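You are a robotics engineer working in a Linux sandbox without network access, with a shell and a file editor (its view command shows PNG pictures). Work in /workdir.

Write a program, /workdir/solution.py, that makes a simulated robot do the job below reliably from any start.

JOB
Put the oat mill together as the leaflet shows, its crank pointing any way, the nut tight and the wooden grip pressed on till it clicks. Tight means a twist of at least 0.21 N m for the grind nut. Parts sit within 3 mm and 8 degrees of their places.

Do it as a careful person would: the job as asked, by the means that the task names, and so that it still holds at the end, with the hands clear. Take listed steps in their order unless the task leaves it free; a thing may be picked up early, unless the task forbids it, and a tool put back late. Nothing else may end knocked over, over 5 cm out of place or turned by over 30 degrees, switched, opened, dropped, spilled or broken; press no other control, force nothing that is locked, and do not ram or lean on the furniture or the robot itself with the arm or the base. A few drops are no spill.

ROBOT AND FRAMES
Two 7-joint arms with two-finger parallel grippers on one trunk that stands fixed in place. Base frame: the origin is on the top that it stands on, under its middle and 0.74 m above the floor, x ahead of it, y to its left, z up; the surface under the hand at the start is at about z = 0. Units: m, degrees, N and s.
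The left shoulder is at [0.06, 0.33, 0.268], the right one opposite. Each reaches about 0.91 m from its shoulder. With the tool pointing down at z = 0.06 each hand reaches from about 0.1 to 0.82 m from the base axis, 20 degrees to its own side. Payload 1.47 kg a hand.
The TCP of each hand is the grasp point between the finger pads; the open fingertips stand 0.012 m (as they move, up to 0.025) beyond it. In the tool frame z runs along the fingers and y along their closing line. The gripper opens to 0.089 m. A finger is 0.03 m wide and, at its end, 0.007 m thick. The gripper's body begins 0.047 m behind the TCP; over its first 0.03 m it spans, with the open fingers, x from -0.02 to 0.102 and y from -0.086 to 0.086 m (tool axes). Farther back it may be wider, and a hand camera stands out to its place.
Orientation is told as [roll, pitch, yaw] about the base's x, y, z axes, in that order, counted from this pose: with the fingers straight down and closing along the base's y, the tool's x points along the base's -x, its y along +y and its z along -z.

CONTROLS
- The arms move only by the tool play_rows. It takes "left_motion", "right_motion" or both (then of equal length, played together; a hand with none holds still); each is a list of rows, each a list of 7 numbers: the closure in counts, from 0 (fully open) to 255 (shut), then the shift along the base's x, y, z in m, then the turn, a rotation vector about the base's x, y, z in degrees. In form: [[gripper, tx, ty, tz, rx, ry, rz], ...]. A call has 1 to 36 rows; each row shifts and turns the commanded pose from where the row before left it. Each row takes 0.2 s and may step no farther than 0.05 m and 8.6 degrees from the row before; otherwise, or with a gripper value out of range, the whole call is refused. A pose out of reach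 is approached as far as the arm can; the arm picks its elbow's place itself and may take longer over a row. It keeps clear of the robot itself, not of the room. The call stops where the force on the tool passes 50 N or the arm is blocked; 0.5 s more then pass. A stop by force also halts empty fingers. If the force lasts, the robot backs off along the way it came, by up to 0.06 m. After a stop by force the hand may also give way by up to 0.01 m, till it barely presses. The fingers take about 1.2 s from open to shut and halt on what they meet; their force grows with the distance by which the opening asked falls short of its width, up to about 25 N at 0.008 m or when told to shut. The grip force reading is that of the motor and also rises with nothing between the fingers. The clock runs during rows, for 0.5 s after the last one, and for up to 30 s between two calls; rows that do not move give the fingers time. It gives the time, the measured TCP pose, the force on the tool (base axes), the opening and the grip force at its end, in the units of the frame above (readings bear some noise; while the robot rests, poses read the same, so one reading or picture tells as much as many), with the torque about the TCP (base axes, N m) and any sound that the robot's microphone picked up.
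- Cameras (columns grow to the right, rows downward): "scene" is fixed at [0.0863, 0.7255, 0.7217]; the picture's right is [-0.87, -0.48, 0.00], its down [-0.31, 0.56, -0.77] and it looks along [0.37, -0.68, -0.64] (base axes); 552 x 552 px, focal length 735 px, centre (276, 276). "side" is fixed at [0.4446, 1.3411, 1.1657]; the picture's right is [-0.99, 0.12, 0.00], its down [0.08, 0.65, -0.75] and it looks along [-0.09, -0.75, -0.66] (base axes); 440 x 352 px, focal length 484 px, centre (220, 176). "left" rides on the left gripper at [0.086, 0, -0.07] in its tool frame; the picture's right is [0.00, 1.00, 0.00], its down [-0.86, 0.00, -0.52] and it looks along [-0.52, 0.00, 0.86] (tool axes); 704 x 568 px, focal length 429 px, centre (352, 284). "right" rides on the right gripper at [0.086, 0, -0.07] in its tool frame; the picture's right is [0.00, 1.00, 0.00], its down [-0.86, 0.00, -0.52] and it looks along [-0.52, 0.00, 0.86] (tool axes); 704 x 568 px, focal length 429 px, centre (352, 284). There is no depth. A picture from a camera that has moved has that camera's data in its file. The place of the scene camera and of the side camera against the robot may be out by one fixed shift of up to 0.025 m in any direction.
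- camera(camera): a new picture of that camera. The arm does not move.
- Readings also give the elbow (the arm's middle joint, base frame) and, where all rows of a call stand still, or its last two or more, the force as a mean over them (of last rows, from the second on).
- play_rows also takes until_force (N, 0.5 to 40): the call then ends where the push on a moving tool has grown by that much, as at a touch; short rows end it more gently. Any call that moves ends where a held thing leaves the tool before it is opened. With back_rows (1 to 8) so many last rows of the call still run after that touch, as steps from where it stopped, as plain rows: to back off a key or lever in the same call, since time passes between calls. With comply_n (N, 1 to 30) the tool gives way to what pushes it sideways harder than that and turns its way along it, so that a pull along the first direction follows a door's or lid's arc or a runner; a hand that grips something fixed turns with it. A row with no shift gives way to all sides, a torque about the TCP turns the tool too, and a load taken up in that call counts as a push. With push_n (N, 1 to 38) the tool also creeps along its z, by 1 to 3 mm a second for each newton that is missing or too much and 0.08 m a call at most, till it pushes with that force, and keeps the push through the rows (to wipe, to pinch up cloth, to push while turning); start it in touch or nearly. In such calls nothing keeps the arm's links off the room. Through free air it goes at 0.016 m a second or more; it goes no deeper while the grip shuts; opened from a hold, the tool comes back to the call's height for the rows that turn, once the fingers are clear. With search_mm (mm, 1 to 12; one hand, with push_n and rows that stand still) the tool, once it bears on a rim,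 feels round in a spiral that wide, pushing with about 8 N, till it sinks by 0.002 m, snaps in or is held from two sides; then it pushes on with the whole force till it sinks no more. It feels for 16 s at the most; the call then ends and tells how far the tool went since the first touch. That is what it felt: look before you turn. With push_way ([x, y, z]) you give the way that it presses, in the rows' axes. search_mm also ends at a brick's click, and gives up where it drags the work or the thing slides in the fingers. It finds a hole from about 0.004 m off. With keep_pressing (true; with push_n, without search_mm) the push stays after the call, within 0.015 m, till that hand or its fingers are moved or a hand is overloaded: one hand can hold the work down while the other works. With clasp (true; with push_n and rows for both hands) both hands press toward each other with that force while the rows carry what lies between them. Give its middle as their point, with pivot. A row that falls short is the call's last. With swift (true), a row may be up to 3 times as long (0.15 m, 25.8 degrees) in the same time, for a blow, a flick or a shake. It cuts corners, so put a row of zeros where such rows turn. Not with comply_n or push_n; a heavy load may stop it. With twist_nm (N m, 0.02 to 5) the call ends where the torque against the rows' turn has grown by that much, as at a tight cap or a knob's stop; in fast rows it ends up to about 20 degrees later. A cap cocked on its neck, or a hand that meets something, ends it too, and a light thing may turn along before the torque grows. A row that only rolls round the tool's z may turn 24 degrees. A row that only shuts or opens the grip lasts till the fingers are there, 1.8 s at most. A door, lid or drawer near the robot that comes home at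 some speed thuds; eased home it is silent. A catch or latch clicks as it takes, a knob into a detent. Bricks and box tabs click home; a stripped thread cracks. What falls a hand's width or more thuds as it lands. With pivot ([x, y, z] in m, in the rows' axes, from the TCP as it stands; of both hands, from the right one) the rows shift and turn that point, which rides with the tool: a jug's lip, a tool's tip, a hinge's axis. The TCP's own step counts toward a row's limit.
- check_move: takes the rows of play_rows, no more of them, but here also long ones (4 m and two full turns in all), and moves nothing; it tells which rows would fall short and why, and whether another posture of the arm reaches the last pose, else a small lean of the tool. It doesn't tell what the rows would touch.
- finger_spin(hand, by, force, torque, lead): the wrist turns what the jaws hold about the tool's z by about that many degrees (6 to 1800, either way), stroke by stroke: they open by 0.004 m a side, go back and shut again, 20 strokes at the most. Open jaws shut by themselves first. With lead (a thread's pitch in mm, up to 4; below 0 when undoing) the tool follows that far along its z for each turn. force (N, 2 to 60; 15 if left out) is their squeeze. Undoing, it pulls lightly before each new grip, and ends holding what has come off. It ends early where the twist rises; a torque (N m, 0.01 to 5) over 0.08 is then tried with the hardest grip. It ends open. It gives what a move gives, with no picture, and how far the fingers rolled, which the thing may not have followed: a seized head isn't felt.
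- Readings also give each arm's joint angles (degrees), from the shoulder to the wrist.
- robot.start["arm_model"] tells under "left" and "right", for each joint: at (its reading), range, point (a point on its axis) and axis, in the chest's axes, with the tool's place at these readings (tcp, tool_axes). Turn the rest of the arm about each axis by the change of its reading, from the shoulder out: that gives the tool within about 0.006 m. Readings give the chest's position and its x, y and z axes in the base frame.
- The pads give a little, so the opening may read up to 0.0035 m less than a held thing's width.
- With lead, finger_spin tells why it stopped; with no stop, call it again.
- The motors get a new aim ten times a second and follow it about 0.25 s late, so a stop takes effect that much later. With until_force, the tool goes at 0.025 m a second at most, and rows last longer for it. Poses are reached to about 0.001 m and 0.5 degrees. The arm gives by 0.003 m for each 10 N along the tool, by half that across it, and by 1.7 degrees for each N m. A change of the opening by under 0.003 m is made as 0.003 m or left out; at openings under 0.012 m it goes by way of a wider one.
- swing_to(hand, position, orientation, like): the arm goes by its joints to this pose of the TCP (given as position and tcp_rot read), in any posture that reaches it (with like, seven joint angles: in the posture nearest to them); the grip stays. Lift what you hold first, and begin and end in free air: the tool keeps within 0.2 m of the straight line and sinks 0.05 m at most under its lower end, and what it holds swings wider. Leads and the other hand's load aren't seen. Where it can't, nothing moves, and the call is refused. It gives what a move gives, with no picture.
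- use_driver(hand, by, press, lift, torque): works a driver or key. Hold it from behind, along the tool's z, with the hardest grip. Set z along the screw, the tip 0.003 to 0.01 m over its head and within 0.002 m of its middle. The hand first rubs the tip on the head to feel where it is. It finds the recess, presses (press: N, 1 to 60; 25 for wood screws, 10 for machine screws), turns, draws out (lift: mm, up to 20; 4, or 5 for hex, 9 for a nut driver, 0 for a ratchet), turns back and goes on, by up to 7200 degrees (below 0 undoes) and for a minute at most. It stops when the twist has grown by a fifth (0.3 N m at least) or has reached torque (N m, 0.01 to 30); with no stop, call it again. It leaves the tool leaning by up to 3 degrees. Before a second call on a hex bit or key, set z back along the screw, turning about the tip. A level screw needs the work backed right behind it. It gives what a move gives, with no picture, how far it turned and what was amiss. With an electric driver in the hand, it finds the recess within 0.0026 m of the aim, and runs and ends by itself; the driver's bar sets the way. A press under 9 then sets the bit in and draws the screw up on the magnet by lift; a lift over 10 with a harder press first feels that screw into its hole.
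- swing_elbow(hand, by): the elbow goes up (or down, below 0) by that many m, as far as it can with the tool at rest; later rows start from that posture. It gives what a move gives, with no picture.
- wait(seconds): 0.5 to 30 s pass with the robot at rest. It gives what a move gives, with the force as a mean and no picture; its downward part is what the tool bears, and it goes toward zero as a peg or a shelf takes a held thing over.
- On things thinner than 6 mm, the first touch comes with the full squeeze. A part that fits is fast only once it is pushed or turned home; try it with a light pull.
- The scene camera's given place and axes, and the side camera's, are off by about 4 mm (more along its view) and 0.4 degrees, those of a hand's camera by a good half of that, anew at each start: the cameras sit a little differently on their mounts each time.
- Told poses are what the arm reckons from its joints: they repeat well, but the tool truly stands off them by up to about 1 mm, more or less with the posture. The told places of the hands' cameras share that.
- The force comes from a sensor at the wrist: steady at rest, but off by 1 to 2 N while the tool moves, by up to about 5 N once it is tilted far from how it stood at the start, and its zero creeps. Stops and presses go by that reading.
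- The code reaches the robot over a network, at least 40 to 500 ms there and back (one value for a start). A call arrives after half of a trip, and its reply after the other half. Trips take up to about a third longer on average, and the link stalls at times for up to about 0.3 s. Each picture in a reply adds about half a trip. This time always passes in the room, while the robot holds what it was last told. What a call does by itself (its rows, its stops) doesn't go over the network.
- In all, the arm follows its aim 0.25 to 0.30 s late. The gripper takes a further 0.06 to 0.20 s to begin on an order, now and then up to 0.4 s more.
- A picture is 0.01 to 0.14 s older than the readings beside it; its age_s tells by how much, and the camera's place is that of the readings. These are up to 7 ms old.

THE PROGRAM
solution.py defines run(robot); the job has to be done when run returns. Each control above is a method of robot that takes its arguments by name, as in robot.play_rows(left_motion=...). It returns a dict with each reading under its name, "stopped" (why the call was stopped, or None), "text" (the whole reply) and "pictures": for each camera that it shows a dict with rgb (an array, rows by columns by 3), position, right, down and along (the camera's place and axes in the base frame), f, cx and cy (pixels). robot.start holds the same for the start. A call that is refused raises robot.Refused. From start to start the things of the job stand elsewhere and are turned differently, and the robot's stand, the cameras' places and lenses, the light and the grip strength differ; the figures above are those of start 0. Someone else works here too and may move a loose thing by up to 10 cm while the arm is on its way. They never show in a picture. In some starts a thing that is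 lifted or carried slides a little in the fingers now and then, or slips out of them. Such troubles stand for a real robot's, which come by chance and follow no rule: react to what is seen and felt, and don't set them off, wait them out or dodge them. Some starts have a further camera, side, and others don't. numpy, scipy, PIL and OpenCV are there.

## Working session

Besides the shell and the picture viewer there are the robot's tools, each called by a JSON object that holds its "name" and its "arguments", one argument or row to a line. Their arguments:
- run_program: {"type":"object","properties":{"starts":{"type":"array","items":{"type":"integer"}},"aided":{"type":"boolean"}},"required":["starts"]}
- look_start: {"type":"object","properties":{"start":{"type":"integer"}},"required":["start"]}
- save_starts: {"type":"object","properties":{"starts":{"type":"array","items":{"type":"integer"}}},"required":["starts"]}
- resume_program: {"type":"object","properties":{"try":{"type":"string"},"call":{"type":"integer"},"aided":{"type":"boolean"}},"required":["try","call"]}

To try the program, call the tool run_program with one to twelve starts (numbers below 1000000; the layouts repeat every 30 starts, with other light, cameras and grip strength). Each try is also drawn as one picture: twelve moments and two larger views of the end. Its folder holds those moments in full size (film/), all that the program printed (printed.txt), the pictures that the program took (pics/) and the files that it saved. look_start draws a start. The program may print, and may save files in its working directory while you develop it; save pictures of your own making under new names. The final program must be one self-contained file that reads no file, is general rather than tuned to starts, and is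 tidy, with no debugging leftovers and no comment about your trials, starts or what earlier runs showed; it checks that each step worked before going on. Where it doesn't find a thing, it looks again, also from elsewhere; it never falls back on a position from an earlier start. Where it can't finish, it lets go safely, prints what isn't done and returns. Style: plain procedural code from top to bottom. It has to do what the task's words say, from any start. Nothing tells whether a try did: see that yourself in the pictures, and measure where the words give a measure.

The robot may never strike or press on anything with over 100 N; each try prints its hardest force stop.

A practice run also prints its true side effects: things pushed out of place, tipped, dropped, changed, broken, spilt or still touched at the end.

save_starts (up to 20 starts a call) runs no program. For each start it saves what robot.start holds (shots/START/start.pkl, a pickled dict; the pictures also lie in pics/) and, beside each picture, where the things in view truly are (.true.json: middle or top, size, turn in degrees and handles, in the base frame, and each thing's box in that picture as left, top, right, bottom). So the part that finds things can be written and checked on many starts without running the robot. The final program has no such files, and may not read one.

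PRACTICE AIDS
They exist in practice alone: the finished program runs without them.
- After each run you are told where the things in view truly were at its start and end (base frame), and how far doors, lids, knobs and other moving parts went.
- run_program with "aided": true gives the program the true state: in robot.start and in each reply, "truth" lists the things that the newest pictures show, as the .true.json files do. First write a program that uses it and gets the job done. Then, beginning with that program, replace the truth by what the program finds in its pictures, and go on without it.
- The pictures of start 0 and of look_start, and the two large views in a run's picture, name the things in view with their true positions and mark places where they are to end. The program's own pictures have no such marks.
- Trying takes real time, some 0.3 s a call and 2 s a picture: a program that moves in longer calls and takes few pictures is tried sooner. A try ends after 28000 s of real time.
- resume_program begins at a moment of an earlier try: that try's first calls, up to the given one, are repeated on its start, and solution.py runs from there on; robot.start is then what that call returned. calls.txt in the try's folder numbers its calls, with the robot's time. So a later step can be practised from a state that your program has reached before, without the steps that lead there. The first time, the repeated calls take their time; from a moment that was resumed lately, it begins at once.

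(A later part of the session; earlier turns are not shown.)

```bash
cd /workdir && cat src/p2_shapes.py; cat lg.sh res.sh off.py ed.py
```

```text
# ---------------------------------------------------------------- what the things look like
# A shape is a table of edge samples (point, tangent, the normals of the two faces that meet there,
# whether the edge is sharp, its weight) and a table of samples of round walls, whose outline depends on the view.

def ring(radius, z, below, above, sharp=True, weight=1.0, x=0.0, count=None):
    """A circular edge; below and above are its faces' normals as (outward, upward)."""
    count = count or int(np.clip(radius * 1300, 10, 44))
    a = (np.arange(count) + 0.5) * 2 * np.pi / count
    out = np.stack([np.cos(a), np.sin(a), 0 * a], 1)
    normals = [unit(n[0] * out + n[1] * EZ) for n in (below, above)]
    return np.hstack([radius * out + (x, 0, z), np.cross(EZ, out), *normals, np.tile([sharp, weight], (count, 1))])


def line(a, b, normal, other=None, count=4, weight=1.0):
    """A straight sharp edge."""
    a, b = np.array(a, float), np.array(b, float)
    points = a + ((np.arange(count) + 0.5) / count)[:, None] * (b - a)
    rest = [*unit(b - a), *normal, *(normal if other is None else other), True, weight]
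    return np.hstack([points, np.tile(rest, (count, 1))])


def square(half_x, half_y, z, normal, count=3, walls=False):
    corners = [(half_x, half_y, z), (-half_x, half_y, z), (-half_x, -half_y, z), (half_x, -half_y, z)]
    return np.vstack([line(corners[k], corners[(k + 1) % 4], normal, wall if walls else None, count)
                      for k, wall in enumerate((EY, -EX, -EY, EX))])


def lathe(profile, soft=(), x=0.0, spacing=0.005, weight=1.0):
    """Edges and walls of a turned body; the profile lists (radius, z) upward and soft names its rounded corners."""
    profile = np.array(profile, float)
    steps = np.diff(profile, axis=0)
    normals = [(0, -1), *unit(np.stack([steps[:, 1], -steps[:, 0]], 1)), (0, 1)]
    edges = [ring(r, z, normals[k], normals[k + 1], k not in soft, weight, x) for k, (r, z) in enumerate(profile)]
    walls = []
    for start, step, normal in zip(profile, steps, normals[1:]):
        count = int(round(np.linalg.norm(step) / spacing))
        walls += [(x, *(start + step * (k + 0.5) / count), *normal, weight) for k in range(count)]
    return np.vstack(edges), np.reshape(walls, (-1, 6))


def shape(*pieces):
    """Joins tables of edges and of walls, given alone or in pairs, into a pair."""
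    tables = [table for piece in pieces for table in (piece if isinstance(piece, tuple) else [piece])]
    return tuple(np.vstack([np.zeros((0, width))] + [t for t in tables if t.shape[1] == width]) for width in (14, 6))


def face_ring(radius, z, facing=1, **options):
    """A circle drawn on a face that looks up (1) or down (-1)."""
    return ring(radius, z, (0, facing), (0, facing), **options)


def prism(half_x, half_y, low, high, count):
    uprights = [line((x * half_x, y * half_y, low), (x * half_x, y * half_y, high), x * EX, y * EY, count)
                for x in (-1, 1) for y in (-1, 1)]
    return np.vstack([square(half_x, half_y, high, EZ, walls=True), square(half_x, half_y, low, -EZ, walls=True), *uprights])


def both_faces(make, size, height, **options):
    """A hole's edges on the top and on the bottom face."""
    return np.vstack([make(size, height, 1, **options), make(size, 0, -1, **options)])


def square_hole(half, z, facing):
    return square(half, half, z, facing * EZ, count=4)


def drum(radius, low, high, inner=-1.0, x=0.0):
    return tube((x, 0, (low + high) / 2), np.eye(3), radius, high - low, inner)


def placed(solids, pose, gap=0.0):
    return [dict(solid, centre=pose[0] + pose[1] @ solid["centre"], R=pose[1] @ solid["R"], gap=solid["gap"] + gap)
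            for solid in solids]


def outline(form, eyes):
    """Edge points, their tangents and their weights (0 if hidden) as seen from each eye, in the shape's frame."""
    edges, walls = form
    front = [eyes @ n.T - (n * edges[:, :3]).sum(1) > 0.004 for n in (edges[:, 6:9], edges[:, 9:12])]
    seen = np.where(edges[:, 12] > 0, front[0] | front[1], front[0] ^ front[1]) * edges[:, 13]
    points = [np.broadcast_to(edges[:, :3], (len(eyes), len(edges), 3))]
    tangents = [np.broadcast_to(edges[:, 3:6], points[0].shape)]
    weights = [seen]
    x, r, z, out, up, weight = walls.T
    dx, dy, dz = eyes[:, :1] - x, eyes[:, 1:2] + 0 * x, eyes[:, 2:] - z
    cosine = (out * r - up * dz) / (out * np.hypot(dx, dy) + 1e-9)
    for s in (-1, 1):
        a = np.arctan2(dy, dx) + s * np.arccos(np.clip(cosine, -1, 1))
        c, n = np.cos(a), np.sin(a)
        points.append(np.stack([x + r * c, r * n, z + 0 * c], -1))
        tangents.append(np.stack([-up * c, -up * n, out + 0 * c], -1))
        weights.append((np.abs(cosine) < 0.9) * weight * np.clip(2.5 * np.hypot(dx, dy) / np.sqrt(dx**2 + dy**2 + dz**2), 0, 1))
    return np.concatenate(points, 1), np.concatenate(tangents, 1), np.concatenate(weights, 1)


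SHAFT_TIP = 0.170
CRANK_PIN = np.array([0.066, 0, 0.025])
BOARD_SIZE = np.array([0.24, 0.23, 0.01])
BOARD = shape(square(0.12, 0.115, 0.01, EZ, 16))
HOLDERS = [block((0.075, y, 0.015), np.eye(3), (0.041, 0.009, 0.01)) for y in (0.08, 0.021)] + [
    tube((0.075, -0.07, 0.018), np.eye(3), 0.004, 0.016)]
LEAFLET_SLOPE = unit([0.193, 0, 0.265])
LEAFLET = shape(line((0, -0.21, 0.002), (0, 0.21, 0.002), EZ, count=24),
                *[line((0, y, 0), LEAFLET_SLOPE * 0.16 + y * EY, EZ, count=16) for y in (-0.21, 0.21)])
SHAFT = shape(lathe([(0.004, 0.145), (0.004, 0.1675), (0.003, SHAFT_TIP)], soft=(0, 1), spacing=0.003))
FOOT = lathe([(0.074, 0), (0.074, 0.011), (0.070, 0.015)], soft=(1, 2))
PAN_RIM = ring(0.0615, 0.044, (1, 0), (0, 1))
SLEEVE_TOP = shape(square(0.007, 0.007, 0.067, EZ, count=8), prism(0.0069, 0.0069, 0.045, 0.067, 5)[24:])
PIN = shape(lathe([(0.004, 0.007), (0.004, 0.024), (0.003, 0.025)], soft=(0, 1), x=0.066, spacing=0.003))

# Each part stands on the origin of its frame, as it is to sit in the mill. "seat" is its height there, "sides" how
# many turns of it look alike (0: round), "held" the radius and the heights at which the fingers may take it.
PARTS = {
    "stand": {
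        "title": "mill stand", "radius": 0.074, "height": 0.016, "sides": 0,
        "form": shape(FOOT, lathe([(0.016, 0.018), (0.016, 0.054), (0.0145, 0.056)], soft=(0, 1), spacing=0.008),
                      lathe([(0.004, 0.06), (0.004, 0.165)], soft=(0, 1), spacing=0.012)[1]),
        "solids": [drum(0.074, 0, 0.018), drum(0.016, 0, 0.056), drum(0.004, 0, SHAFT_TIP)]},
    "pan": {
        "title": "flour pan", "radius": 0.062, "height": 0.026, "sides": 0, "seat": 0.018, "held": (0.02, 0.002, 0.024),
        "form": shape(lathe([(0.059, 0), (0.062, 0.003), (0.062, 0.026)], soft=(1,), spacing=0.008),
                      face_ring(0.02, 0.024), both_faces(face_ring, 0.0167, 0.024)),
        "solids": [drum(0.062, 0, 0.026, 0.06), drum(0.062, 0, 0.002), drum(0.02, 0, 0.024)]},
    "bed": {
        "title": "grey bed stone", "radius": 0.028, "height": 0.018, "sides": 0, "seat": 0.056, "held": (0.028, 0, 0.018),
        "form": shape(lathe([(0.028, 0), (0.028, 0.018)]), both_faces(face_ring, 0.0045, 0.0175, count=12)),
        "solids": [drum(0.028, 0, 0.018)]},
    "sleeve": {
        "title": "square drive sleeve", "radius": 0.01, "height": 0.067, "sides": 4, "seat": 0.074,
        "held": (0.007, 0.04, 0.067),
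        "form": shape(prism(0.0069, 0.0069, 0, 0.067, 8), both_faces(face_ring, 0.0045, 0.067, count=12)),
        "solids": [block((0, 0, 0.0335), np.eye(3), (0.014, 0.014, 0.067))]},
    "runner": {
        "title": "beige runner stone", "radius": 0.028, "height": 0.022, "sides": 4, "seat": 0.074,
        "held": (0.028, 0, 0.022),
        "form": shape(lathe([(0.028, 0), (0.028, 0.022)]), both_faces(square_hole, 0.0074, 0.022)),
        "solids": [drum(0.028, 0, 0.022)]},
    "hopper": {
        "title": "copper hopper", "radius": 0.029, "height": 0.032, "sides": 4, "seat": 0.096,
        "held": (0.029, 0.018, 0.032),
        "form": shape(lathe([(0.021, 0), (0.029, 0.018), (0.029, 0.032)], soft=(1,)), face_ring(0.028, 0.032),
                      both_faces(face_ring, 0.014, 0.032), both_faces(square_hole, 0.0074, 0.032)),
        "solids": [drum(0.022, 0, 0.01), drum(0.026, 0.007, 0.016), drum(0.029, 0.014, 0.032)]},
    "crank": {
        "title": "black crank", "radius": 0.016, "height": 0.016, "sides": 1, "seat": 0.128, "held": (0.016, 0, 0.016),
        "form": shape(lathe([(0.016, 0), (0.016, 0.016)]), both_faces(square_hole, 0.0073, 0.016), PIN,
                      lathe([(0.008, 0), (0.008, 0.007)], x=0.066, weight=0.6),
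                      *[line((0.017, s * 0.0068, z), (0.06, s * 0.0068, z), s * EY, f * EZ, 7)
                        for s in (-1, 1) for z, f in ((0.0005, -1), (0.0065, 1))]),
        "solids": [drum(0.016, 0, 0.016), block((0.04, 0, 0.0035), np.eye(3), (0.056, 0.014, 0.007)),
                   drum(0.008, 0, 0.007, x=0.066), drum(0.004, 0, 0.025, x=0.066)]},
    "collar": {
        "title": "white collar", "radius": 0.012, "height": 0.009, "sides": 0, "seat": 0.144, "held": (0.012, 0, 0.009),
        "form": shape(lathe([(0.012, 0), (0.012, 0.009)], spacing=0.003), both_faces(face_ring, 0.0044, 0.0085, count=12)),
        "solids": [drum(0.012, 0, 0.009)]},
    "nut": {
        "title": "grind nut", "radius": 0.015, "height": 0.015, "sides": 0, "seat": 0.153, "held": (0.015, 0.004, 0.015),
        "form": shape(lathe([(0.0143, 0.004), (0.0143, 0.015)], spacing=0.003), face_ring(0.008, 0, -1, count=20),
                      both_faces(face_ring, 0.004, 0.015, count=12)),
        "solids": [drum(0.008, 0, 0.005), drum(0.015, 0.004, 0.015)]},
    "grip": {
        "title": "wooden grip", "radius": 0.013, "height": 0.032, "sides": 0, "seat": 0.135, "held": (0.013, 0.012, 0.028),
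        "form": shape(lathe([(0.01, 0), (0.0131, 0.0115), (0.0131, 0.028), (0.0105, 0.032)], soft=(1, 2), spacing=0.003),
                      face_ring(0.0042, 0.001, -1, count=14), face_ring(0.0055, 0, -1, count=14)),
        "solids": [drum(0.01, 0, 0.012), drum(0.013, 0.01, 0.032)]},
}
REVERSIBLE = ("sleeve", "collar")
ORDER = ("pan", "bed", "sleeve", "runner", "hopper", "crank", "collar", "nut", "grip")


# Colours against the table's grey, as (lightness, redness, yellowness), and how far they spread.
COLOURS = {
    "stand": ((-33, 88, 6), (50, 25, 20)), "pan": ((0, 0, -2), (70, 16, 14)), "bed": ((0, 2, -3), (40, 9, 9)),
    "sleeve": ((-50, 50, 85), (70, 35, 45)), "runner": ((15, 3, 15), (40, 10, 9)),
    "hopper": ((-95, 90, 42), (80, 35, 25)), "crank": ((-65, 10, 3), (40, 14, 13)),
    "collar": ((25, -5, -5), (40, 11, 10)), "nut": ((-35, 25, 80), (70, 25, 40)),
    "grip": ((-10, 25, 32), (55, 13, 13)), "board": ((0, 21, 28), (45, 11, 10)),
    "cloth": ((-35, -60, 1), (80, 22, 25)), "leaflet": ((30, -2, 2), (30, 10, 10))}
GLEAMING = ("pan", "sleeve", "runner", "collar", "nut", "leaflet")


#!/bin/bash
# lg.sh RUN : condensed log
d=$(ls -d /workdir/runs/$(printf %03d $1)_*${2:+start$2})
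grep -v "^survey\|^flat\|posture\|mounts\|move miss.*None$\|fingers\|DUMP" $d/log.txt | sed 's/the force on the tool changed by as much as was asked; the commanded pose now lies on the row.s line, as far along as the tool got/TOUCH/; s/stopped in row \([0-9]*\) ([a-z]* hand)/r\1/; s/; the commanded pose is now the.*one//; s/  */ /g' | cut -c1-${W:-170}
#!/bin/bash
# res.sh RUN TAG [experiment file] : builds solution.py to resume from world_TAG.pkl; prints the call number
./mk.sh
[ -n "$3" ] && cat src/$3 >> solution.py
python3 - "$1" "$2" <<'P'
import sys,glob,base64,zlib,pickle
d=[x for x in glob.glob("/workdir/runs/%03d_*"%int(sys.argv[1].split(":")[0])) if ":" not in sys.argv[1] or x.endswith("start"+sys.argv[1].split(":")[1])][0]
b=open(d+'/world_%s.pkl'%sys.argv[2],'rb').read()
open('/workdir/solution.py','a').write('import base64,zlib\nRESUME=zlib.decompress(base64.b64decode(%r))\n'%base64.b64encode(zlib.compress(b)))
t=pickle.loads(b)['reading']['t']
L=[l.split() for l in open(d+'/calls.txt') if l.strip() and l.split()[0].isdigit()]
print(d,'t',t,[' '.join(l) for l in L if abs(float(l[1])-t)<0.7])
P
import sys,glob,pickle
import os
FILES=[f for f in ('p0_head.py','p1_arm.py','p2_shapes.py','p3_vision.py','p4_find.py','p5_handle.py','p6_job.py') if os.path.exists('/workdir/src/'+f)]
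src=''.join(open('/workdir/src/'+f).read() for f in FILES)
open('/tmp/all_src.py','w').write(src)
exec(compile(src,'/tmp/all_src.py','exec'))
from mont import mont
def log(*a): print(*a)
np.set_printoptions(precision=4,suppress=True,linewidth=200)
def LP(f):
    p=pickle.load(open(f,'rb')); q=new_picture(p,p['hand'],p['tool'],p['opening']); q['truth']=p['truth']; q['raw']=p['rgb']; q['name']=f; return q
def draw(world,pic,form,pose,im=None,M=None,col=(255,0,0)):
    s=project_shape(world,pic,form,pose[0][None],pose[1][None])
    M=np.array([[1,0,0],[0,1,0.]]) if M is None else M
    for p,ww,nn in zip(s['pixels'][0],s['weights'][0],s['normals'][0]):
        if ww>0.05:
            q=M@[*p,1];t=np.array([nn[1],-nn[0]])*1.5*max(1,M[0,0]**.5)
            cv2.line(im,tuple(((q-t)*16).astype(int).tolist()),tuple(((q+t)*16).astype(int).tolist()),col,1,cv2.LINE_AA,4)
def overlay(world,pic,form,pose,half=None,size=400,others=()):
    s=project_shape(world,pic,form,pose[0][None],pose[1][None])
    px=s['pixels'][0][s['all'][0]>0]
    lo,hi=px.min(0),px.max(0);c=(lo+hi)/2;half=half or max(hi-lo)/2*1.25+8
    k=size/(2*half)
    M=np.array([[k,0,-k*(c[0]-half)],[0,k,-k*(c[1]-half)]])
    im=cv2.warpAffine(pic['raw'][:,:,::-1],M,(size,size),flags=cv2.INTER_CUBIC)
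    draw(world,pic,form,pose,im,M)
    for f,p in others: draw(world,pic,f,p,im,M,(0,200,0))
    return im
SURVEYS=['runs/006_start12','runs/006_start23','runs/007_start20']+sorted(glob.glob('runs/008_*'))
def truth_of(pics):
    T={}
    for p in pics:
        for t in p['truth'] or []: T[t['name']+(str(len(t['size'])and t['foot_top_z'][1]>0.02) if 'board' in t['name'] else '')]=t
    return T
def LS(run,n):
    d=glob.glob('/workdir/runs/%03d_*'%run)[0] if isinstance(run,int) else '/workdir/runs/%03d_start%d'%run if isinstance(run,tuple) else run
    p=pickle.load(open(d+'/s%03d.pkl'%n,'rb')); p['rgb']=cv2.imdecode(p['rgb'],1)
    q=new_picture(p,p['hand'],p['tool'],p['opening']); q['raw']=p['rgb']; q['id']=n
    return q,p['world']
import re
def sub(f,a,b,n=1):
    f=[x for x in __import__("glob").glob("/workdir/src/%s*"%f)][0]
    s=open(f).read()
    assert s.count(a)>=1,(f,a)
    assert n!=1 or s.count(a)==1,(f,a,s.count(a))
    open(f,'w').write(s.replace(a,b))
def func(f,name,new):
    f=[x for x in __import__("glob").glob("/workdir/src/%s*"%f)][0]
    s=open(f).read()
    m=re.search(r'^def %s\(.*?(?=^\n\n|\Z)'%name,s,re.S|re.M)
    open(f,'w').write(s[:m.start()]+new.lstrip('\n')+s[m.end():])
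```

```bash
cd /workdir && cat src/p4_find.py
```

```text
# ---------------------------------------------------------------- finding things

FAINT = 0.38


def table_grey(pictures):
    """The commonest colour in these pictures."""
    samples = np.vstack([picture["features"][picture["fingers"] == 0][::23] for picture in pictures])
    grey = np.median(samples, 0)
    for spread in (25, 15, 10):
        grey = np.median(samples[np.hypot(*(samples - grey)[:, 1:].T) < spread], 0)
    return grey


def colour_support(world, pictures, name, points):
    """For each set of points, how well the pictures show the thing's colour there."""
    mean, spread = COLOURS[name]
    found, total = np.zeros(len(points)), np.zeros(len(points))
    for picture in pictures:
        _, shown, index, _ = pixels_of(world, picture, points)
        off = (picture["features"].reshape(-1, 3)[index] - world["grey"][picture["hand"]] - mean) / spread
        like = 1 / (1 + ((off ** 2).sum(-1) / 3) ** 2)
        like = np.maximum(like, 0.6 * (name in GLEAMING) * picture["glare"].ravel()[index])
        found += (like * shown).sum(1)
        total += shown.sum(1)
    return found / np.maximum(total, 1)


def enclosed(world, pictures, points, radius):
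    """How clearly edges of all directions lie within this radius of each point."""
    found, total = np.zeros(len(points)), np.zeros(len(points))
    for picture in pictures:
        _, shown, index, local = pixels_of(world, picture, points)
        if shown.any():
            size = 2 * int(radius * picture["f"] / np.median(local[shown, 2])) + 5
            maps = edge_maps(picture, 0) * (1 - picture["claimed"])
            sums = [cv2.blur(m.astype(np.float32), (size, size)).ravel()[index] for m in maps]
            found += shown * np.minimum(np.sort(sums, 0)[1] * size / 255, 1)
            total += shown
    return found / np.maximum(total, 1)


def grid(centre, half_x, half_y, step):
    x, y = np.meshgrid(np.arange(-half_x, half_x + 1e-6, step), np.arange(-half_y, half_y + 1e-6, step))
    return np.stack([x.ravel() + centre[0], y.ravel() + centre[1], np.zeros(x.size)], 1)


def outside_board(points, board):
    """Distance of points from a board's edge as seen from above, below zero on it."""
    return (np.abs((points - board[0]) @ board[1][:, :2]) - BOARD_SIZE[:2] / 2).max(-1)


def ground_height(world, points):
    height = np.zeros(points.shape[:-1])
    for board in world["boards"]:
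        height[outside_board(points, board) < -0.002] = BOARD_SIZE[2]
    if "stand" in world["poses"]:
        from_shaft = np.linalg.norm((points - world["poses"]["stand"][0])[..., :2], axis=-1)
        height[from_shaft < PARTS["stand"]["radius"] - 0.004] = 0.018 + 0.002 * ("pan" in world["mill"])
    return height


def middle_of(name, pose):
    return pose[0] + pose[1][:, 2] * PARTS[name]["height"] / 2


def rims_of(solid):
    """Points round a solid's top and bottom rim."""
    a = np.arange(12) * np.pi / 6
    rim = np.stack([np.cos(a), np.sin(a)], 1) * solid["half"][0] if solid["round"] else \
        np.array([(1, 1), (1, -1), (-1, 1), (-1, -1)]) * solid["half"][:2]
    return solid["centre"] + np.array([(x, y, s * solid["half"][2]) for x, y in rim for s in (-1, 1)]) @ solid["R"].T


def hull_of(name):
    return np.vstack([rims_of(solid) for solid in PARTS[name]["solids"]])


def claim(world, pictures, solids):
    """Marks where these solids show, so that their edges are not taken for those of something else."""
    for picture in pictures:
        picture["claimed"][:] = 0
        for solid in solids:
            pixels, _, _, local = pixels_of(world, picture, rims_of(solid))
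            if local[:, 2].min() > 0.02:
                hull = cv2.convexHull(np.rint(pixels).astype(np.int32))
                cv2.fillConvexPoly(picture["claimed"], hull, 1)
                cv2.polylines(picture["claimed"], [hull], True, 1, 4)


def at_rest(world, name, spots, rotations):
    """The positions of a part that lies with its middle over these spots."""
    positions = (spots - rotations[:, :, 2] * PARTS[name]["height"] / 2) * (1, 1, 0)
    if name != "stand":
        hull = hull_of(name) @ rotations.transpose(0, 2, 1) + positions[:, None]
        positions[:, 2] = (ground_height(world, hull) - hull[..., 2]).max(1)
    return positions


def flesh_of(name):
    """Points in a part's material, where a picture shows its colour."""
    part, a = PARTS[name], np.arange(8) * np.pi / 4
    r = {"sleeve": 0.002, "grip": 0.005}.get(name, part["radius"] * 0.68)
    z = part["height"] * (np.linspace(0.1, 0.8, 8) if name in ("sleeve", "grip") else np.full(8, 0.85))
    return np.stack([r * np.cos(a), r * np.sin(a), z], 1)


def ways_to_lie(world, name, any_way):
    """The rotations that are tried for a part: upright, against a board's edge, or tumbled."""
    slants = [(0, 0)]
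    if name == "grip" or any_way and name != "stand":
        slants += [(180, 0)] + [(90, a) for a in range(0, 360, 15)] + [(t, a) for t in (60, 120) for a in range(0, 360, 30)]
    if any_way and name != "stand":
        slants += [(t, a) for t in (15, 35, 145, 165) for a in range(0, 360, 45)]
    elif name not in ("stand", "sleeve", "crank", "grip"):
        slants += [(t, a) for t in ((9,) if name == "pan" else (14, 28, 45)) for a in range(0, 360, 90)]
    spins = {"crank": range(0, 360, 15 if any_way else 6), "sleeve": (0, 30, 60)}.get(name, (0,))
    return np.array([turn(EZ, a) @ turn(EY, tilt) @ turn(EZ, spin) for tilt, a in slants for spin in spins])


def merit(world, name, pictures, positions, rotations, tolerance):
    edges, views = edge_support(world, pictures, PARTS[name]["form"], positions, rotations, tolerance)
    colour = colour_support(world, pictures, name, flesh_of(name) @ rotations.transpose(0, 2, 1) + positions[:, None])
    return edges * np.minimum(colour * 1.6, 1) * np.interp(views, (0, 0.5, min(len(pictures), 2)), (0, 0.8, 1))


def merit_of(world, name, pictures, pose):
    return merit(world, name, pictures, pose[0][None], pose[1][None], 0.0006)[0]


def best_spin(world, name, pictures, pose):
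    """Turns a square-holed part about its own axis till the square fits."""
    rotations = np.array([pose[1] @ turn(EZ, a) for a in range(-45, 45, 4)])
    support = edge_support(world, pictures, PARTS[name]["form"], np.tile(pose[0], (len(rotations), 1)), rotations, 0.0006)
    return pose[0], rotations[np.argmax(support[0])]


def polish(world, name, pictures, pose, reach=0.003):
    """Fits a loose part; one that lies nearly flat on a face is taken to lie flat if that fits about as well."""
    results = []
    for flat in (False, True):
        start, firm = pose, stiffness((0.003, 0.003, 0.001), (4, 4, 4))
        if flat:
            pose = results[0][1]
            face = pose[1][:, np.argmax(np.abs(pose[1][2])) if name == "sleeve" else 2]
            up = face * np.sign(face[2])
            if angle_between(up, EZ) > (7 if abs(up @ pose[1][:, 2]) > 0.5 else 46):
                break
            R = upright_to(up).T @ pose[1]
            position = at_rest(world, name, middle_of(name, pose)[None], R[None])[0]
            position[2] += 0.01 * round((pose[0][2] - position[2]) / 0.01) * (name == "crank")
            start, firm = (position, R), stiffness((0.003, 0.003, 0.0001), (0.02, 0.02, 4))
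        body = {"form": PARTS[name]["form"], "pose": start, "firm": firm, "pictures": pictures}
        fit(world, [body], [reach] * 2 * (not flat) + [0.0018] * 2)
        if PARTS[name]["sides"] == 4 and not (flat and abs(start[1][2, 2]) < 0.5):
            body["pose"] = best_spin(world, name, pictures, body["pose"])
        fit(world, [body], [0.0015, 0.001, 0.001])
        results.append((merit_of(world, name, pictures, body["pose"]) + (0.05 if abs(start[1][2, 2]) > 0.5 else 0.12) * flat, body["pose"]))
    return max(results, key=lambda result: result[0])


def promise_of(world, name, pictures, middles, on_its_side):
    """A quick measure of how likely it is that the part's middle is at each of these points."""
    part = PARTS[name]
    size = max(part["radius"], part["height"] / 2 * on_its_side)
    flesh = (flesh_of(name) - EZ * part["height"] / 2) * (0.3 if on_its_side else 1)
    promise = colour_support(world, pictures, name, middles[:, None] + flesh)
    promise *= enclosed(world, pictures, middles, size * 1.3 + 0.004)
    if part["radius"] > 0.02 and not on_its_side:
        some = promise > 0.1
        upright = np.tile(np.eye(3), (some.sum(), 1, 1))
        rim = shape(ring(part["radius"], part["height"] / 2, (0, 1), (0, 1), count=24))
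        promise[some] += edge_support(world, pictures, rim, middles[some], upright, 0.003)[0] * 3 * promise[some]
    return promise


def search(world, name, pictures, spots, any_way=False):
    """The merit and pose of the best match for a part over these spots."""
    part = PARTS[name]
    others = part_solids(world, name) + world["holders"] * (name not in ("crank", "sleeve"))
    claim(world, pictures, others * (not any_way))
    taken = world["room"] + others + world["false leads"].get(name, [])
    ground = spots + EZ * ground_height(world, spots)[:, None]
    free = clearance((ground + EZ * min(part["height"] / 2, part["radius"]))[:, None], 0, taken) > 0.002
    spots, ground = spots[free], ground[free]
    promise = promise_of(world, name, pictures, ground + EZ * part["height"] / 2, False)
    if any_way:
        promise = np.maximum(promise, promise_of(world, name, pictures, ground + EZ * part["radius"] * 0.9, True))
    ways = ways_to_lie(world, name, any_way)
    affordable = int(np.clip(60000 // len(ways) // (1 + 5 * (name == "crank")), 80, 24 / part["radius"]))
    spots = spots[np.argsort(-promise)[:min(np.sum(promise > 0.03), affordable)]]
    if not len(spots):
        return 0.0, None
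    rotations = np.tile(ways, (len(spots), 1, 1))
    positions = at_rest(world, name, np.repeat(spots, len(ways), 0), rotations)
    if name == "crank" and not any_way:
        positions, rotations = np.vstack([positions, positions + 0.01 * EZ]), np.vstack([rotations, rotations])
    rough = merit(world, name, pictures, positions, rotations, 0.002)
    results = []
    while len(results) < 7 and rough.max() > 0.15:
        k = np.argmax(rough)
        results.append(polish(world, name, pictures, (positions[k], rotations[k])))
        alike = (rotations[:, :, 2] @ rotations[k, :, 2] > 0.9) | (len(results) > 2)
        rough[alike & (np.linalg.norm(positions - positions[k], axis=1) < 0.011)] = 0
    claim(world, pictures, [])
    world["dbg"] = [(round(m, 2), middle_of(name, p).round(3)) for m, p in results]  #DBG
    return max(results, key=lambda result: result[0], default=(0.0, None))


def on_shaft(world, name):
    position = world["poses"][name][0]
    return name != "stand" and np.linalg.norm((position - seat_of(world, name)[0])[:2]) < 0.012 and position[2] > 0.012


def seat_of(world, name, yaw=0.0):
    """A part's pose in the mill."""
    below = world["poses"]["stand"][0] if name != "grip" else compose(world["poses"]["crank"], (CRANK_PIN, np.eye(3)))[0]
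    return below * (1, 1, 0) + EZ * PARTS[name]["seat"], turn(EZ, yaw)


def search_shaft(world, name, pictures):
    """The merit and pose of the best match for a part that sits on the mill, at its seat or caught above it."""
    seat = seat_of(world, name)[0]
    heights = np.arange(0, SHAFT_TIP + 0.001 - seat[2], 0.001)
    yaws = np.arange(0, 360 / PARTS[name]["sides"], 4) if PARTS[name]["sides"] else [0]
    positions = np.repeat(seat + heights[:, None] * EZ, len(yaws), 0)
    rotations = np.tile([turn(EZ, yaw) for yaw in yaws], (len(heights), 1, 1))
    rough, results = merit(world, name, pictures, positions, rotations, 0.001), []
    for k, spread, bonus in ((np.argmax(rough[:len(yaws)]), 0.0002, 0.1), (np.argmax(rough), 0.002, 0.0)):
        body = {"form": PARTS[name]["form"], "pose": (positions[k], rotations[k]), "pictures": pictures,
                "firm": stiffness((0.0006, 0.0006, spread), (0.05, 0.05, 3))}
        fit(world, [body], [0.002, 0.0015, 0.001])
        results.append((merit_of(world, name, pictures, body["pose"]), body["pose"], bonus))
    log("    on shaft", [(round(float(r[0]), 2), round(float(r[1][0][2]) * 1000, 1)) for r in results])  #DBG
    return max(results, key=lambda result: result[0] + result[2])[:2]


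def find_flat(world, name, form, inner, pictures, spots, yaws):
    """Finds a board or the leaflet, which stand on the table; inner are points of its colour."""
    colour = colour_support(world, pictures, name, spots[:, None] + inner)
    best = np.argsort(-colour)[:1200]
    rotations = np.tile([turn(EZ, yaw) for yaw in yaws], (len(best), 1, 1))
    positions = np.repeat(spots[best], len(yaws), 0)
    support, views = edge_support(world, pictures, form, positions, rotations, 0.005)
    support *= np.repeat(colour[best], len(yaws)) * np.clip(views, 0, 1)
    k = np.argmax(support)
    log("flat", name, support[k], positions[k])  #DBG
    body = {"form": form, "pose": (positions[k], rotations[k]), "pictures": pictures,
            "firm": stiffness((0.01, 0.01, 0.0001), (0.02, 0.02, 3))}
    fit(world, [body], [0.008, 0.008, 0.005])
    return body if support[k] > 0.15 else None


def find_cloth(world, pictures, spots):
    """Low drums that cover the cloth."""
    teal = colour_support(world, pictures, "cloth", (spots + 0.015 * EZ)[:, None]) > 0.55
    high = colour_support(world, pictures, "cloth", (spots + 0.05 * EZ)[:, None]) > 0.55
    return [tube(spot, np.eye(3), 0.012, 0.1 if tall else 0.04) for spot, tall in zip(spots[teal], high[teal])]


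def fixed_solids():
    """The table and the robot's own stand."""
    return [block((0.3, 0, -0.5), np.eye(3), (3, 3, 1)), tube((0, 0, 0.05), np.eye(3), 0.08, 0.13),
            tube((-0.085, 0, 0.45), upright_to(np.array([-0.24, 0, 1.0])), 0.03, 0.75),
            block((-0.15, 0, 0.85), np.eye(3), (0.2, 0.2, 0.2))] + \
        [tube((0.06, y, 0), np.eye(3), 0.066, 0.03) for y in (-0.33, 0.33)]


def part_solids(world, *but):
    return [solid for name, pose in world["poses"].items() if name not in but
            for solid in placed(PARTS[name]["solids"], pose)]


def solids_of(world, *but):
    """Everything that is to be kept clear of, except the parts named."""
    return world["room"] + world["holders"] + part_solids(world, *but)


def read_room(world, pictures):
    """Finds the boards, the leaflet and the cloth, and how the cameras sit on the hands."""
    every = pictures["left"] + pictures["right"]
    world["grey"] = {hand: table_grey(pictures[hand]) for hand in HANDS}
    boards = [find_flat(world, "board", BOARD, grid((0, 0), 0.1, 0.1, 0.05) + 0.01 * EZ, pictures[hand],
                        grid((0.35, -0.28 * SIDE[hand]), 0.16, 0.24, 0.007), range(-18, 19, 3)) for hand in HANDS]
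    if None in boards:
        return False
    fit(world, boards, [0.006, 0.006, 0.004, 0.003, 0.002, 0.002], calibrate=True)
    world["boards"], world["evidence"] = [board["pose"] for board in boards], boards
    middle = np.mean([position for position, _ in world["boards"]], 0)
    paper = np.array([y * EY + up * LEAFLET_SLOPE for y in np.linspace(-0.2, 0.2, 21) for up in (0.006, 0.03)])
    leaflet = find_flat(world, "leaflet", LEAFLET, paper, every, grid(middle + 0.16 * EX, 0.05, 0.15, 0.005), (-3, 0, 3))
    if leaflet is None:
        return False
    sheet = block(LEAFLET_SLOPE * 0.164 + np.cross(EY, LEAFLET_SLOPE) * 0.05, upright_to(LEAFLET_SLOPE), (0.1, 0.43, 0.34))
    wall_x, wall_y = leaflet["pose"][0][0] + 0.19, world["boards"][1][0][1] - 0.33
    world["room"] = fixed_solids() + placed([sheet], leaflet["pose"], 0.002) + [
        block((wall_x + 0.5, 0, 0.5), np.eye(3), (1, 3, 2)), block((0.3, wall_y - 0.5, 0.5), np.eye(3), (3, 1, 2)),
        block((wall_x + 0.25, 0, 1.2), np.eye(3), (1, 3, 1))]
    world["room"] += [block(position + 0.005 * EZ, R, BOARD_SIZE) for position, R in world["boards"]]
    world["holders"] = placed(HOLDERS, world["boards"][1])
    world["cloth"] = find_cloth(world, every, grid(middle, 0.3, 0.6, 0.018))
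    world["leaflet"] = leaflet["pose"]  #DBG
    return True
```

```bash
cd /workdir && cat src/p3_vision.py; ls runs | tail -12; ls runs/026_start8 | head -30; ls shots | head -40
```

```text
# ---------------------------------------------------------------- fitting shapes to pictures

def new_picture(told, hand, tool, opening):
    """A hand camera's picture with what the fitting needs."""
    rgb = cv2.GaussianBlur(told["rgb"].astype(np.float32), (0, 0), 0.7)
    log_rgb = np.log(rgb + 25)
    light = log_rgb.mean(2)
    features = np.dstack([light, 1.6 * (log_rgb[..., 0] - log_rgb[..., 1]), 1.2 * (log_rgb[..., 1] - log_rgb[..., 2])])
    U, _, Vt = np.linalg.svd(np.stack([told["right"], told["down"], told["along"]], 1))
    picture = {"hand": hand, "features": features * 100, "tool": tool, "opening": opening, "cache": {},
               "glare": rgb[..., :2].min(2) > 238, "hidden by": [],
               "told": (np.array(told["position"], float), U @ Vt), "f": told["f"],
               "centre": np.array([told["cx"], told["cy"]]) - 0.5}
    picture["fingers"], picture["claimed"] = np.zeros((2, *light.shape), np.uint8)
    tip = fingertip(opening)
    for s in (-1, 1):
        for half_x, (y0, y1), (z0, z1) in ((0.018, (-0.0025, 0.012), (tip + 0.003, tip - 0.045)),
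                                           (0.018, (-0.004, 0.03), (tip - 0.04, -0.06))):
            corners = [(x, s * (opening / 2 + y), z) for x in (-half_x, half_x) for y in (y0, y1) for z in (z0, z1)]
            local = (np.array(corners) @ tool[1].T + tool[0] - picture["told"][0]) @ picture["told"][1]
            pixels = local[:, :2] / np.maximum(local[:, 2:], 0.01) * picture["f"] + picture["centre"]
            cv2.fillConvexPoly(picture["fingers"], cv2.convexHull(pixels.astype(np.int32)), 1)
    return picture


def take_picture(robot, world, hand):
    reply = robot.camera(camera=hand); told = reply["pictures"][hand]; world["truth"] = {t["name"]: t for t in reply.get("truth") or []}  #DBG
    #REL told = robot.camera(camera=hand)["pictures"][hand]
    picture = new_picture(told, hand, tool_pose(world, hand), opening_of(world, hand))
    world["shots"] = world.get("shots", 0) + 1; picture["id"] = world["shots"]; picture["raw"] = told["rgb"]  #DBG
    pickle.dump(dict(told, rgb=cv2.imencode(".png", told["rgb"])[1], hand=hand, tool=picture["tool"], opening=picture["opening"], world={k: v for k, v in world.items() if k not in ("evidence", "reading", "heard", "survey")}), open("s%03d.pkl" % world["shots"], "wb"))  #DBG
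    log("  picture", world["shots"], hand, "t", world["reading"]["t"], "cpu", round(time.process_time()), time.strftime("%H:%M:%S"))  #DBG
    return picture


def truly(world, name, pose):  #DBG
    t = world.get("truth", {}).get(PARTS[name]["title"])  #DBG
    if not t or pose is None: return ""  #DBG
    c = pose[0] + pose[1] @ ([0.029, 0, 0.0125] if name == "crank" else [0, 0, 0.085] if name == "stand" else [0, 0, PARTS[name]["height"] / 2])  #DBG
    return "ERR %s tilt %d/%s" % (((c - t["centre"]) * 1000).round(1), angle_between(pose[1][:, 2], EZ), t.get("tilt"))  #DBG


def show(world, pictures, form, pose, title):  #DBG
    for pic in pictures:  #DBG
        s = project_shape(world, pic, form, pose[0][None], pose[1][None]); px = s["pixels"][0][s["all"][0] > 0]  #DBG
        lo, hi = px.min(0), px.max(0); c = (lo + hi) / 2; half = min(max(hi - lo) / 2 * 1.25 + 12, 400); k = 150 / half  #DBG
        M = np.array([[k, 0, -k * (c[0] - half)], [0, k, -k * (c[1] - half)]])  #DBG
        im = cv2.warpAffine(pic["raw"][:, :, ::-1], M, (300, 300), flags=cv2.INTER_CUBIC)  #DBG
        for p, w, n in zip(s["pixels"][0], s["weights"][0], s["normals"][0]):  #DBG
            q = M @ [*p, 1]; t = np.array([n[1], -n[0]]) * 2.5  #DBG
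            if w > 0.05: cv2.line(im, tuple(((q - t) * 16).astype(int).tolist()), tuple(((q + t) * 16).astype(int).tolist()), (255, 0, 0), 1, cv2.LINE_AA, 4)  #DBG
        cv2.imwrite("o%03d_%s.jpg" % (pic["id"], title), im)  #DBG


def camera_of(world, picture):
    return compose(picture["told"], world["mount"][picture["hand"]])


def pixels_of(world, picture, points):
    """Where points show in a picture, and whether they do."""
    position, R = camera_of(world, picture)
    local = (points - position) @ R
    pixels = local[..., :2] / np.maximum(local[..., 2:], 0.01) * picture["f"] + picture["centre"]
    rows, columns = picture["fingers"].shape
    u, v = np.clip(pixels[..., 0], 0, columns - 1), np.clip(pixels[..., 1], 0, rows - 1)
    shown = (local[..., 2] > 0.03) & (u > 2) & (u < columns - 3) & (v > 2) & (v < rows - 3)
    index = (v + 0.5).astype(int) * columns + (u + 0.5).astype(int)
    between_pads = np.abs((points - picture["tool"][0]) @ picture["tool"][1][:, 1]) < picture["opening"] / 2 + 0.002
    shown &= (picture["fingers"].ravel()[index] == 0) | between_pads
    return pixels, shown, index, local


def project_shape(world, picture, form, positions, rotations):
    """A shape's edges in a picture, for many poses at once."""
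    position, R = camera_of(world, picture)
    points, tangents, weights = outline(form, np.einsum("hi,hij->hj", position - positions, rotations))
    points = points @ rotations.transpose(0, 2, 1) + positions[:, None]
    pixels, shown, index, local = pixels_of(world, picture, points)
    tangents = tangents @ (rotations.transpose(0, 2, 1) @ R)
    along = tangents[..., :2] - local[..., :2] * (tangents[..., 2:] / np.maximum(local[..., 2:], 0.01))
    length = np.linalg.norm(along, axis=-1)
    if len(positions) == 1 and picture["hidden by"]:
        rays = points[0, :, None] + unit(position - points[0])[:, None] * np.geomspace(0.002, 0.12, 20)[:, None]
        shown &= clearance(rays, 0, picture["hidden by"]) > -0.0008
    return {"points": points, "local": local, "pixels": pixels, "index": index, "all": weights * np.minimum(length, 1),
            "normals": along[..., ::-1] * (1, -1) / np.maximum(length, 1e-6)[..., None],
            "weights": weights * shown * np.minimum(length, 1)}


def edge_maps(picture, spread):
    """How clearly an edge of each of eight directions passes within so many pixels."""
    if spread not in picture["cache"]:
        if spread:
            kernel = cv2.getStructuringElement(cv2.MORPH_ELLIPSE, (2 * spread + 1, 2 * spread + 1))
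            maps = [cv2.blur(cv2.dilate(m, kernel), (spread | 1, spread | 1)) for m in edge_maps(picture, 0)]
        else:
            gx, gy = (cv2.Sobel(picture["features"], cv2.CV_32F, k, 1 - k, scale=1 / 8) for k in (1, 0))
            xx, xy, yy = (cv2.GaussianBlur((a * b).sum(2), (0, 0), 0.8) for a, b in ((gx, gx), (gx, gy), (gy, gy)))
            total = np.sqrt(xx + yy)
            crest = np.maximum(total - 0.8 * cv2.GaussianBlur(total, (0, 0), 3), 0) / (total + 1e-6)
            maps = []
            for a in np.arange(8) * np.pi / 8:
                aligned = np.maximum((xx - yy) * math.cos(2 * a) + 2 * xy * math.sin(2 * a), 0) / (xx + yy + 1e-6)
                strength = total * np.minimum(crest * 2.5, 1)
                maps.append((255 * aligned ** 2 * strength ** 2 / (strength ** 2 + 1.5 ** 2)).astype(np.uint8))
        picture["cache"][spread] = np.array(maps)
    return picture["cache"][spread]


def edge_support(world, pictures, form, positions, rotations, tolerance):
    """For many poses: the share of the shape's edges that the pictures bear out, and in how many views' worth."""
    found, total, views = (np.zeros(len(positions)) for _ in range(3))
    for picture in pictures:
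        _, shown, _, local = pixels_of(world, picture, positions)
        inside = np.flatnonzero(shown) if len(positions) > 50 else np.arange(len(positions))
        if not len(inside):
            continue
        spread = int(np.clip(round(tolerance * picture["f"] / max(np.median(local[inside, 2]), 0.05)), 1, 8))
        maps = edge_maps(picture, spread).reshape(8, -1)
        for part in np.array_split(inside, 1 + len(inside) // 1500):
            seen = project_shape(world, picture, form, positions[part], rotations[part])
            direction = np.rint(np.arctan2(seen["normals"][..., 1], seen["normals"][..., 0]) * (8 / np.pi)).astype(int)
            unclaimed = 1 - picture["claimed"].ravel()[seen["index"]]
            found[part] += (maps[direction % 8, seen["index"]] * unclaimed * seen["weights"]).sum(1) / 255
            total[part] += seen["weights"].sum(1)
            views[part] += seen["weights"].sum(1) / (seen["all"].sum(1) + 1e-6)
    return found / (total + 1e-6), views


def edge_offsets(picture, pixels, normals, reach):
    """How far along its normal the nearest clear edge lies from each pixel, and how clear that edge is."""
    steps = np.arange(-reach - 1.5, reach + 1.75, 0.5)
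    profile = 0
    for aside in (-1.2, 0, 1.2):
        at = (pixels + aside * normals[:, ::-1] * (1, -1))[:, None] + steps[:, None] * normals[:, None]
        profile = profile + cv2.remap(picture["features"], at.astype(np.float32), None, cv2.INTER_LINEAR,
                                      borderMode=cv2.BORDER_REPLICATE) / 3
    slope = np.linalg.norm(profile[:, 2:] - profile[:, :-2], axis=2)
    before, middle, after, steps = slope[:, :-2], slope[:, 1:-1], slope[:, 2:], steps[2:-2]
    peak = (middle >= before) & (middle > after)
    merit = peak * middle / (middle + 5) * np.exp(-0.5 * (steps / (0.7 * reach)) ** 2)
    rows, best = np.arange(len(pixels)), merit.argmax(1)
    a, b, c = before[rows, best], middle[rows, best], after[rows, best]
    return steps[best] + 0.25 * (a - c) / np.minimum(a - 2 * b + c, -1e-6) * peak[rows, best], \
        peak[rows, best] * b ** 2 / (b ** 2 + 2.0 ** 2)


def stiffness(shift, tilt, R=np.eye(3)):
    """How firmly a pose is believed: spreads in m and degrees along and about the axes of R."""
    frame = np.kron(np.eye(2), R)
    return frame @ np.diag(1 / np.concatenate([np.ones(3) * shift, np.radians(np.ones(3) * tilt)]) ** 2) @ frame.T


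def fit(world, bodies, reaches, calibrate=False):
    """Moves bodies (form, pose, firm, pictures) onto the edges in their pictures, with the camera mounts if asked."""
    priors = [body["pose"] for body in bodies]
    size = 6 * len(bodies) + 12
    for reach in reaches:
        H, g = np.zeros((size, size)), np.zeros(size)
        for k, body in enumerate(bodies):
            own = np.arange(6 * k, 6 * k + 6)
            H[np.ix_(own, own)] += body["firm"]
            g[own] -= body["firm"] @ difference(body["pose"], priors[k])
            for picture in body["pictures"]:
                seen = project_shape(world, picture, body["form"], body["pose"][0][None], body["pose"][1][None])
                use = seen["weights"][0] > 0.05
                if use.sum() < 6:
                    continue
                points, local, pixels, normals, weights = (seen[key][0, use] for key in
                                                           ("points", "local", "pixels", "normals", "weights"))
                span = float(np.clip(reach * picture["f"] / local[:, 2].mean(), 1.5, 22))
                offsets, clear = edge_offsets(picture, pixels, normals, span)
                weights = weights * clear / (1 + (offsets / (0.4 * span)) ** 2) / max(1.0, 0.15 * span)
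                in_camera = np.column_stack([normals, -(normals * local[:, :2]).sum(1) / local[:, 2]])
                in_camera *= picture["f"] / local[:, 2:]
                in_world = in_camera @ camera_of(world, picture)[1].T
                J = np.hstack([in_world, np.cross(points - body["pose"][0], in_world),
                               -in_camera, -np.cross(local, in_camera)])
                both = np.concatenate([own, size - 12 + 6 * HANDS.index(picture["hand"]) + np.arange(6)])
                H[np.ix_(both, both)] += J.T @ (J * weights[:, None])
                g[both] += J.T @ (weights * offsets)
        if calibrate:
            for k, hand in enumerate(HANDS):
                own = size - 12 + 6 * k + np.arange(6)
                H[np.ix_(own, own)] += stiffness(0.002, 0.2)
                g[own] -= stiffness(0.002, 0.2) @ difference(world["mount"][hand], (np.zeros(3), np.eye(3)))
        used = size if calibrate else size - 12
        step = np.linalg.solve(H[:used, :used], g[:used]).reshape(-1, 6)
        for body, change in zip(bodies, step):
            body["pose"] = nudged(body["pose"], change)
        for hand, change in zip(HANDS, step[len(bodies):]):
            world["mount"][hand] = nudged(world["mount"][hand], change)


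024_start1
024_start2
024_start3
025_start0
026_start0
026_start1
026_start2
026_start3
026_start4
026_start5
026_start6
026_start8
calls.txt
film.png
log.txt
o007_pan.jpg
o008_pan.jpg
o009_pan_at.jpg
o010_pan_aim.jpg
o011_pan_aim.jpg
o011_pan_hand.jpg
o012_pan.jpg
o013_bed.jpg
o014_bed.jpg
o015_bed_at.jpg
o016_bed_aim.jpg
o017_bed_aim.jpg
o017_bed_hand.jpg
o018_bed.jpg
o019_sleeve.jpg
o020_sleeve.jpg
o021_sleeve_at.jpg
o022_sleeve_aim.jpg
o023_sleeve_aim.jpg
o023_sleeve_hand.jpg
o024_sleeve.jpg
o025_runner.jpg
o026_runner.jpg
o027_runner_at.jpg
o028_runner_aim.jpg
o029_runner_aim.jpg
o029_runner_hand.jpg
0
1
10
11
12
13
14
15
16
17
18
19
2
20
21
22
23
24
25
26
27
28
29
3
4
5
6
7
8
9
```

```bash
cd /workdir && W=200 ./lg.sh 26 8 | awk '/===== collar/{f=1} f' | head -70
```

```text
===== collar t 413.3
 picture 43 right t 421.6 cpu 83 06:46:05
 look at collar 0.89 [ 169.9 -347.7 9.3] [-0.64 -0.02 0.76] -179.9 moved 1.6 ERR [-0. 0.2 1.7] tilt 40/40
 grasp collar right (330, -60, True) direct False 13.76 of 122 total 17.42 [ 3. -62. -55. 169. -26. 89. 8.] 0.0887
 picture 44 right t 432.4 cpu 86 06:46:19
 look at collar 0.71 [ 170.2 -348.1 7. ] [-0.68 0.03 0.73] 180.0 moved 2.5 ERR [ 0.1 0. -0.7] tilt 42/40
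 picture 45 right t 435.4 cpu 87 06:46:23
 look at collar 0.84 [ 169.9 -347.7 5.2] [-0.64 -0.02 0.77] 180.0 moved 1.6 ERR [ 0.1 0.3 -2.3] tilt 39/40
 picture 46 right t 448.2 cpu 87 06:46:37
 look at collar 0.85 [ 170.1 -347.3 7. ] [-0.62 0.01 0.79] -180.0 moved 1.9 ERR [ 0.4 0.8 -0.5] tilt 38/40
swing refused [ 58. -15. -43. 146. -8. 88. 114.] [ 87. 16. -77. 153. 7. 84. 125.]
swing refused [ 70. 0. -57. 150. -1. 86. 120.] [ 87. 16. -77. 153. 7. 84. 125.]
swing refused [ 76. 7. -64. 151. 2. 85. 124.] [ 87. 16. -77. 153. 7. 84. 125.]
swing refused [ 76. 7. -64. 151. 2. 85. 124.] [ 81. 11. -71. 152. 5. 85. 124.]
swing refused [ 34. -28. -67. 156. -10. 90. -14.] [ 39. -34. -66. 158. -14. 85. -78.]
swing refused [ 34. -28. -67. 156. -10. 90. -14.] [ 37. -31. -67. 157. -12. 88. -46.]
swing refused [ 36. -30. -68. 156. -11. 89. -30.] [ 37. -31. -67. 157. -12. 88. -46.]
swing refused [ 37. -30. -67. 156. -11. 88. -38.] [ 37. -31. -67. 157. -12. 88. -46.]
 push collar [ 0.1892 -0.3686 0.04 ] [ 0.1595 -0.2576 0.04 ] 7.124346943040607
 picture 47 right t 522.2 cpu 95 06:47:56
 picture 48 right t 525.1 cpu 95 06:47:59
 picture 49 right t 528.6 cpu 95 06:48:02
 mill [(0.8, array([-1. , 0.2, -0. ])), (0.7, array([-1. , 0.2, -0. ]))]
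 on shaft [(0.11, 144.0), (0.14, 145.9)]
find again collar right 0.77 (array([ 0.164, -0.348, 0.006]), array([-0.44, -0. , 0.9 ])) ERR [ 0. -0.6 0.6] tilt 26/27
 picture 50 right t 533.5 cpu 97 06:48:09
 look at collar 0.93 [ 163.1 -346.7 6.8] [-0.46 -0.01 0.89] 180.0 moved 1.7 ERR [-0.9 0.3 1.8] tilt 27/27
 grasp collar right (0, -60, True) direct False 12.45 of 180 total 14.5 [-10. -37. 6. 168. 0. 81. -7.] 0.0887
 picture 51 right t 543.1 cpu 101 06:48:22
 look at collar 0.91 [ 162.9 -347. 1.9] [-0.44 -0.01 0.9 ] 180.0 moved 4.8 ERR [-1.1 -0. -3. ] tilt 25/27
 picture 52 right t 546.4 cpu 102 06:48:27
 look at collar 0.89 [ 162.9 -347. 2.6] [-0.43 -0. 0.9 ] 180.0 moved 0.7 ERR [-1. -0. -2.4] tilt 25/27
 picture 53 right t 551.3 cpu 102 06:48:33
 at grasp fell short 0.88 [4.7 0.5 0.2]
 picture 54 right t 563.0 cpu 103 06:48:46
 look at collar 0.91 [ 163.1 -346.5 5. ] [-0.45 0.03 0.89] 180.0 moved 2.4 ERR [-1. 0.6 -0. ] tilt 26/27
 grasp collar right (180, 70, True) direct False 11.38 of 119 total 12.9 [ 75. -80. -78. 155. -40. 114. -122.] 0.0887
 picture 55 right t 585.1 cpu 106 06:49:10
 look at collar 0.88 [ 163.6 -346.5 7.6] [-0.47 0.01 0.88] -180.0 moved 2.6 ERR [-0.5 0.6 2.5] tilt 27/27
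 picture 56 right t 588.5 cpu 107 06:49:15
 look at collar 0.87 [ 163.6 -346.3 8.5] [-0.47 0.01 0.88] -180.0 moved 1.0 ERR [-0.6 0.7 3.5] tilt 28/27
 move miss [ 0.1 -0.8 -60. 0. 0. 0. ] r1: the arm was blocked (arm near the robot's body); the comman
 picture 57 right t 593.9 cpu 107 06:49:21
 look at collar 0.88 [ 163.7 -346.2 8.4] [-0.45 -0. 0.89] -180.0 moved 0.3 ERR [-0.3 0.7 3.4] tilt 26/27
 grasp collar right (345, -50, True) direct False 10.03 of 247 total 13.03 [ 40. -92. -63. 168. -42. 110. 46.] 0.0887
 picture 58 right t 611.1 cpu 113 06:49:43
 look at collar 0.88 [ 163.6 -346.4 2.4] [-0.43 -0.01 0.9 ] 180.0 moved 5.9 ERR [-0.4 0.5 -2.5] tilt 25/27
 move miss [-1.3 -5.5 22.3 2.9 -0.5 -5.8] r5: the arm was blocked (arm near the robot's body); the comman
 picture 59 right t 614.2 cpu 114 06:49:47
 look at collar 0.88 [ 163.6 -346.6 2.8] [-0.44 -0.01 0.9 ] 180.0 moved 0.4 ERR [-0.3 0.3 -2.2] tilt 25/27
 picture 60 right t 626.8 cpu 114 06:50:00
 look at collar 0.91 [ 163.7 -345.9 5.2] [-0.43 -0. 0.9 ] 180.0 moved 2.5 ERR [-0.3 1. 0.3] tilt 25/27
 grasp collar right (0, -60, True) direct False 12.5 of 130 total 13.92 [ 37. -44. -44. 166. -22. 87. 20.] 0.0887
 picture 61 right t 640.7 cpu 117 06:50:16
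 look at collar 0.85 [ 163.8 -346.4 3.1] [-0.45 0.03 0.89] -180.0 moved 2.2 ERR [-0.2 0.8 -1.9] tilt 27/27
 picture 62 right t 643.6 cpu 118 06:50:20
 look at collar 0.84 [ 163.7 -346.8 3.2] [-0.44 0.02 0.9 ] -180.0 moved 0.5 ERR [-0.2 0.3 -1.8] tilt 25/27
 move miss [ 3.7 0.4 9.6 -0. 7.7 -0.6] r2: the arm was blocked (arm near the robot's body); the comman
 picture 63 right t 646.9 cpu 118 06:50:25
 at grasp r2: the arm was blocked (arm near the robot's body) 0.89 [ 0.4 -1. -0.7]
 picture 64 right t 659.6 cpu 119 06:50:38
 look at collar 0.9 [ 163.6 -346.2 5.4] [-0.43 -0. 0.9 ] -180.0 moved 2.3 ERR [-0.3 0.8 0.4] tilt 25/27
 grasp collar right (0, -60, True) direct False 12.5 of 144 total 15.03 [-33. -38. 32. 166. 11. 83. -19.] 0.0887
 picture 65 right t 675.6 cpu 122 06:50:56
 look at collar 0.86 [ 163.7 -346.6 3.4] [-0.45 0.02 0.9 ] -180.0 moved 2.1 ERR [-0.3 0.5 -1.6] tilt 26/27
 picture 66 right t 678.8 cpu 123 06:51:00
 look at collar 0.86 [ 163.6 -346.8 3.4] [-0.44 0. 0.9 ] -180.0 moved 0.3 ERR [-0.4 0.2 -1.6] tilt 26/27
 picture 67 right t 681.5 cpu 123 06:51:05
 at grasp fell short 0.79 [ 2.8 -1.5 0.8]
 picture 68 right t 694.3 cpu 124 06:51:19
```

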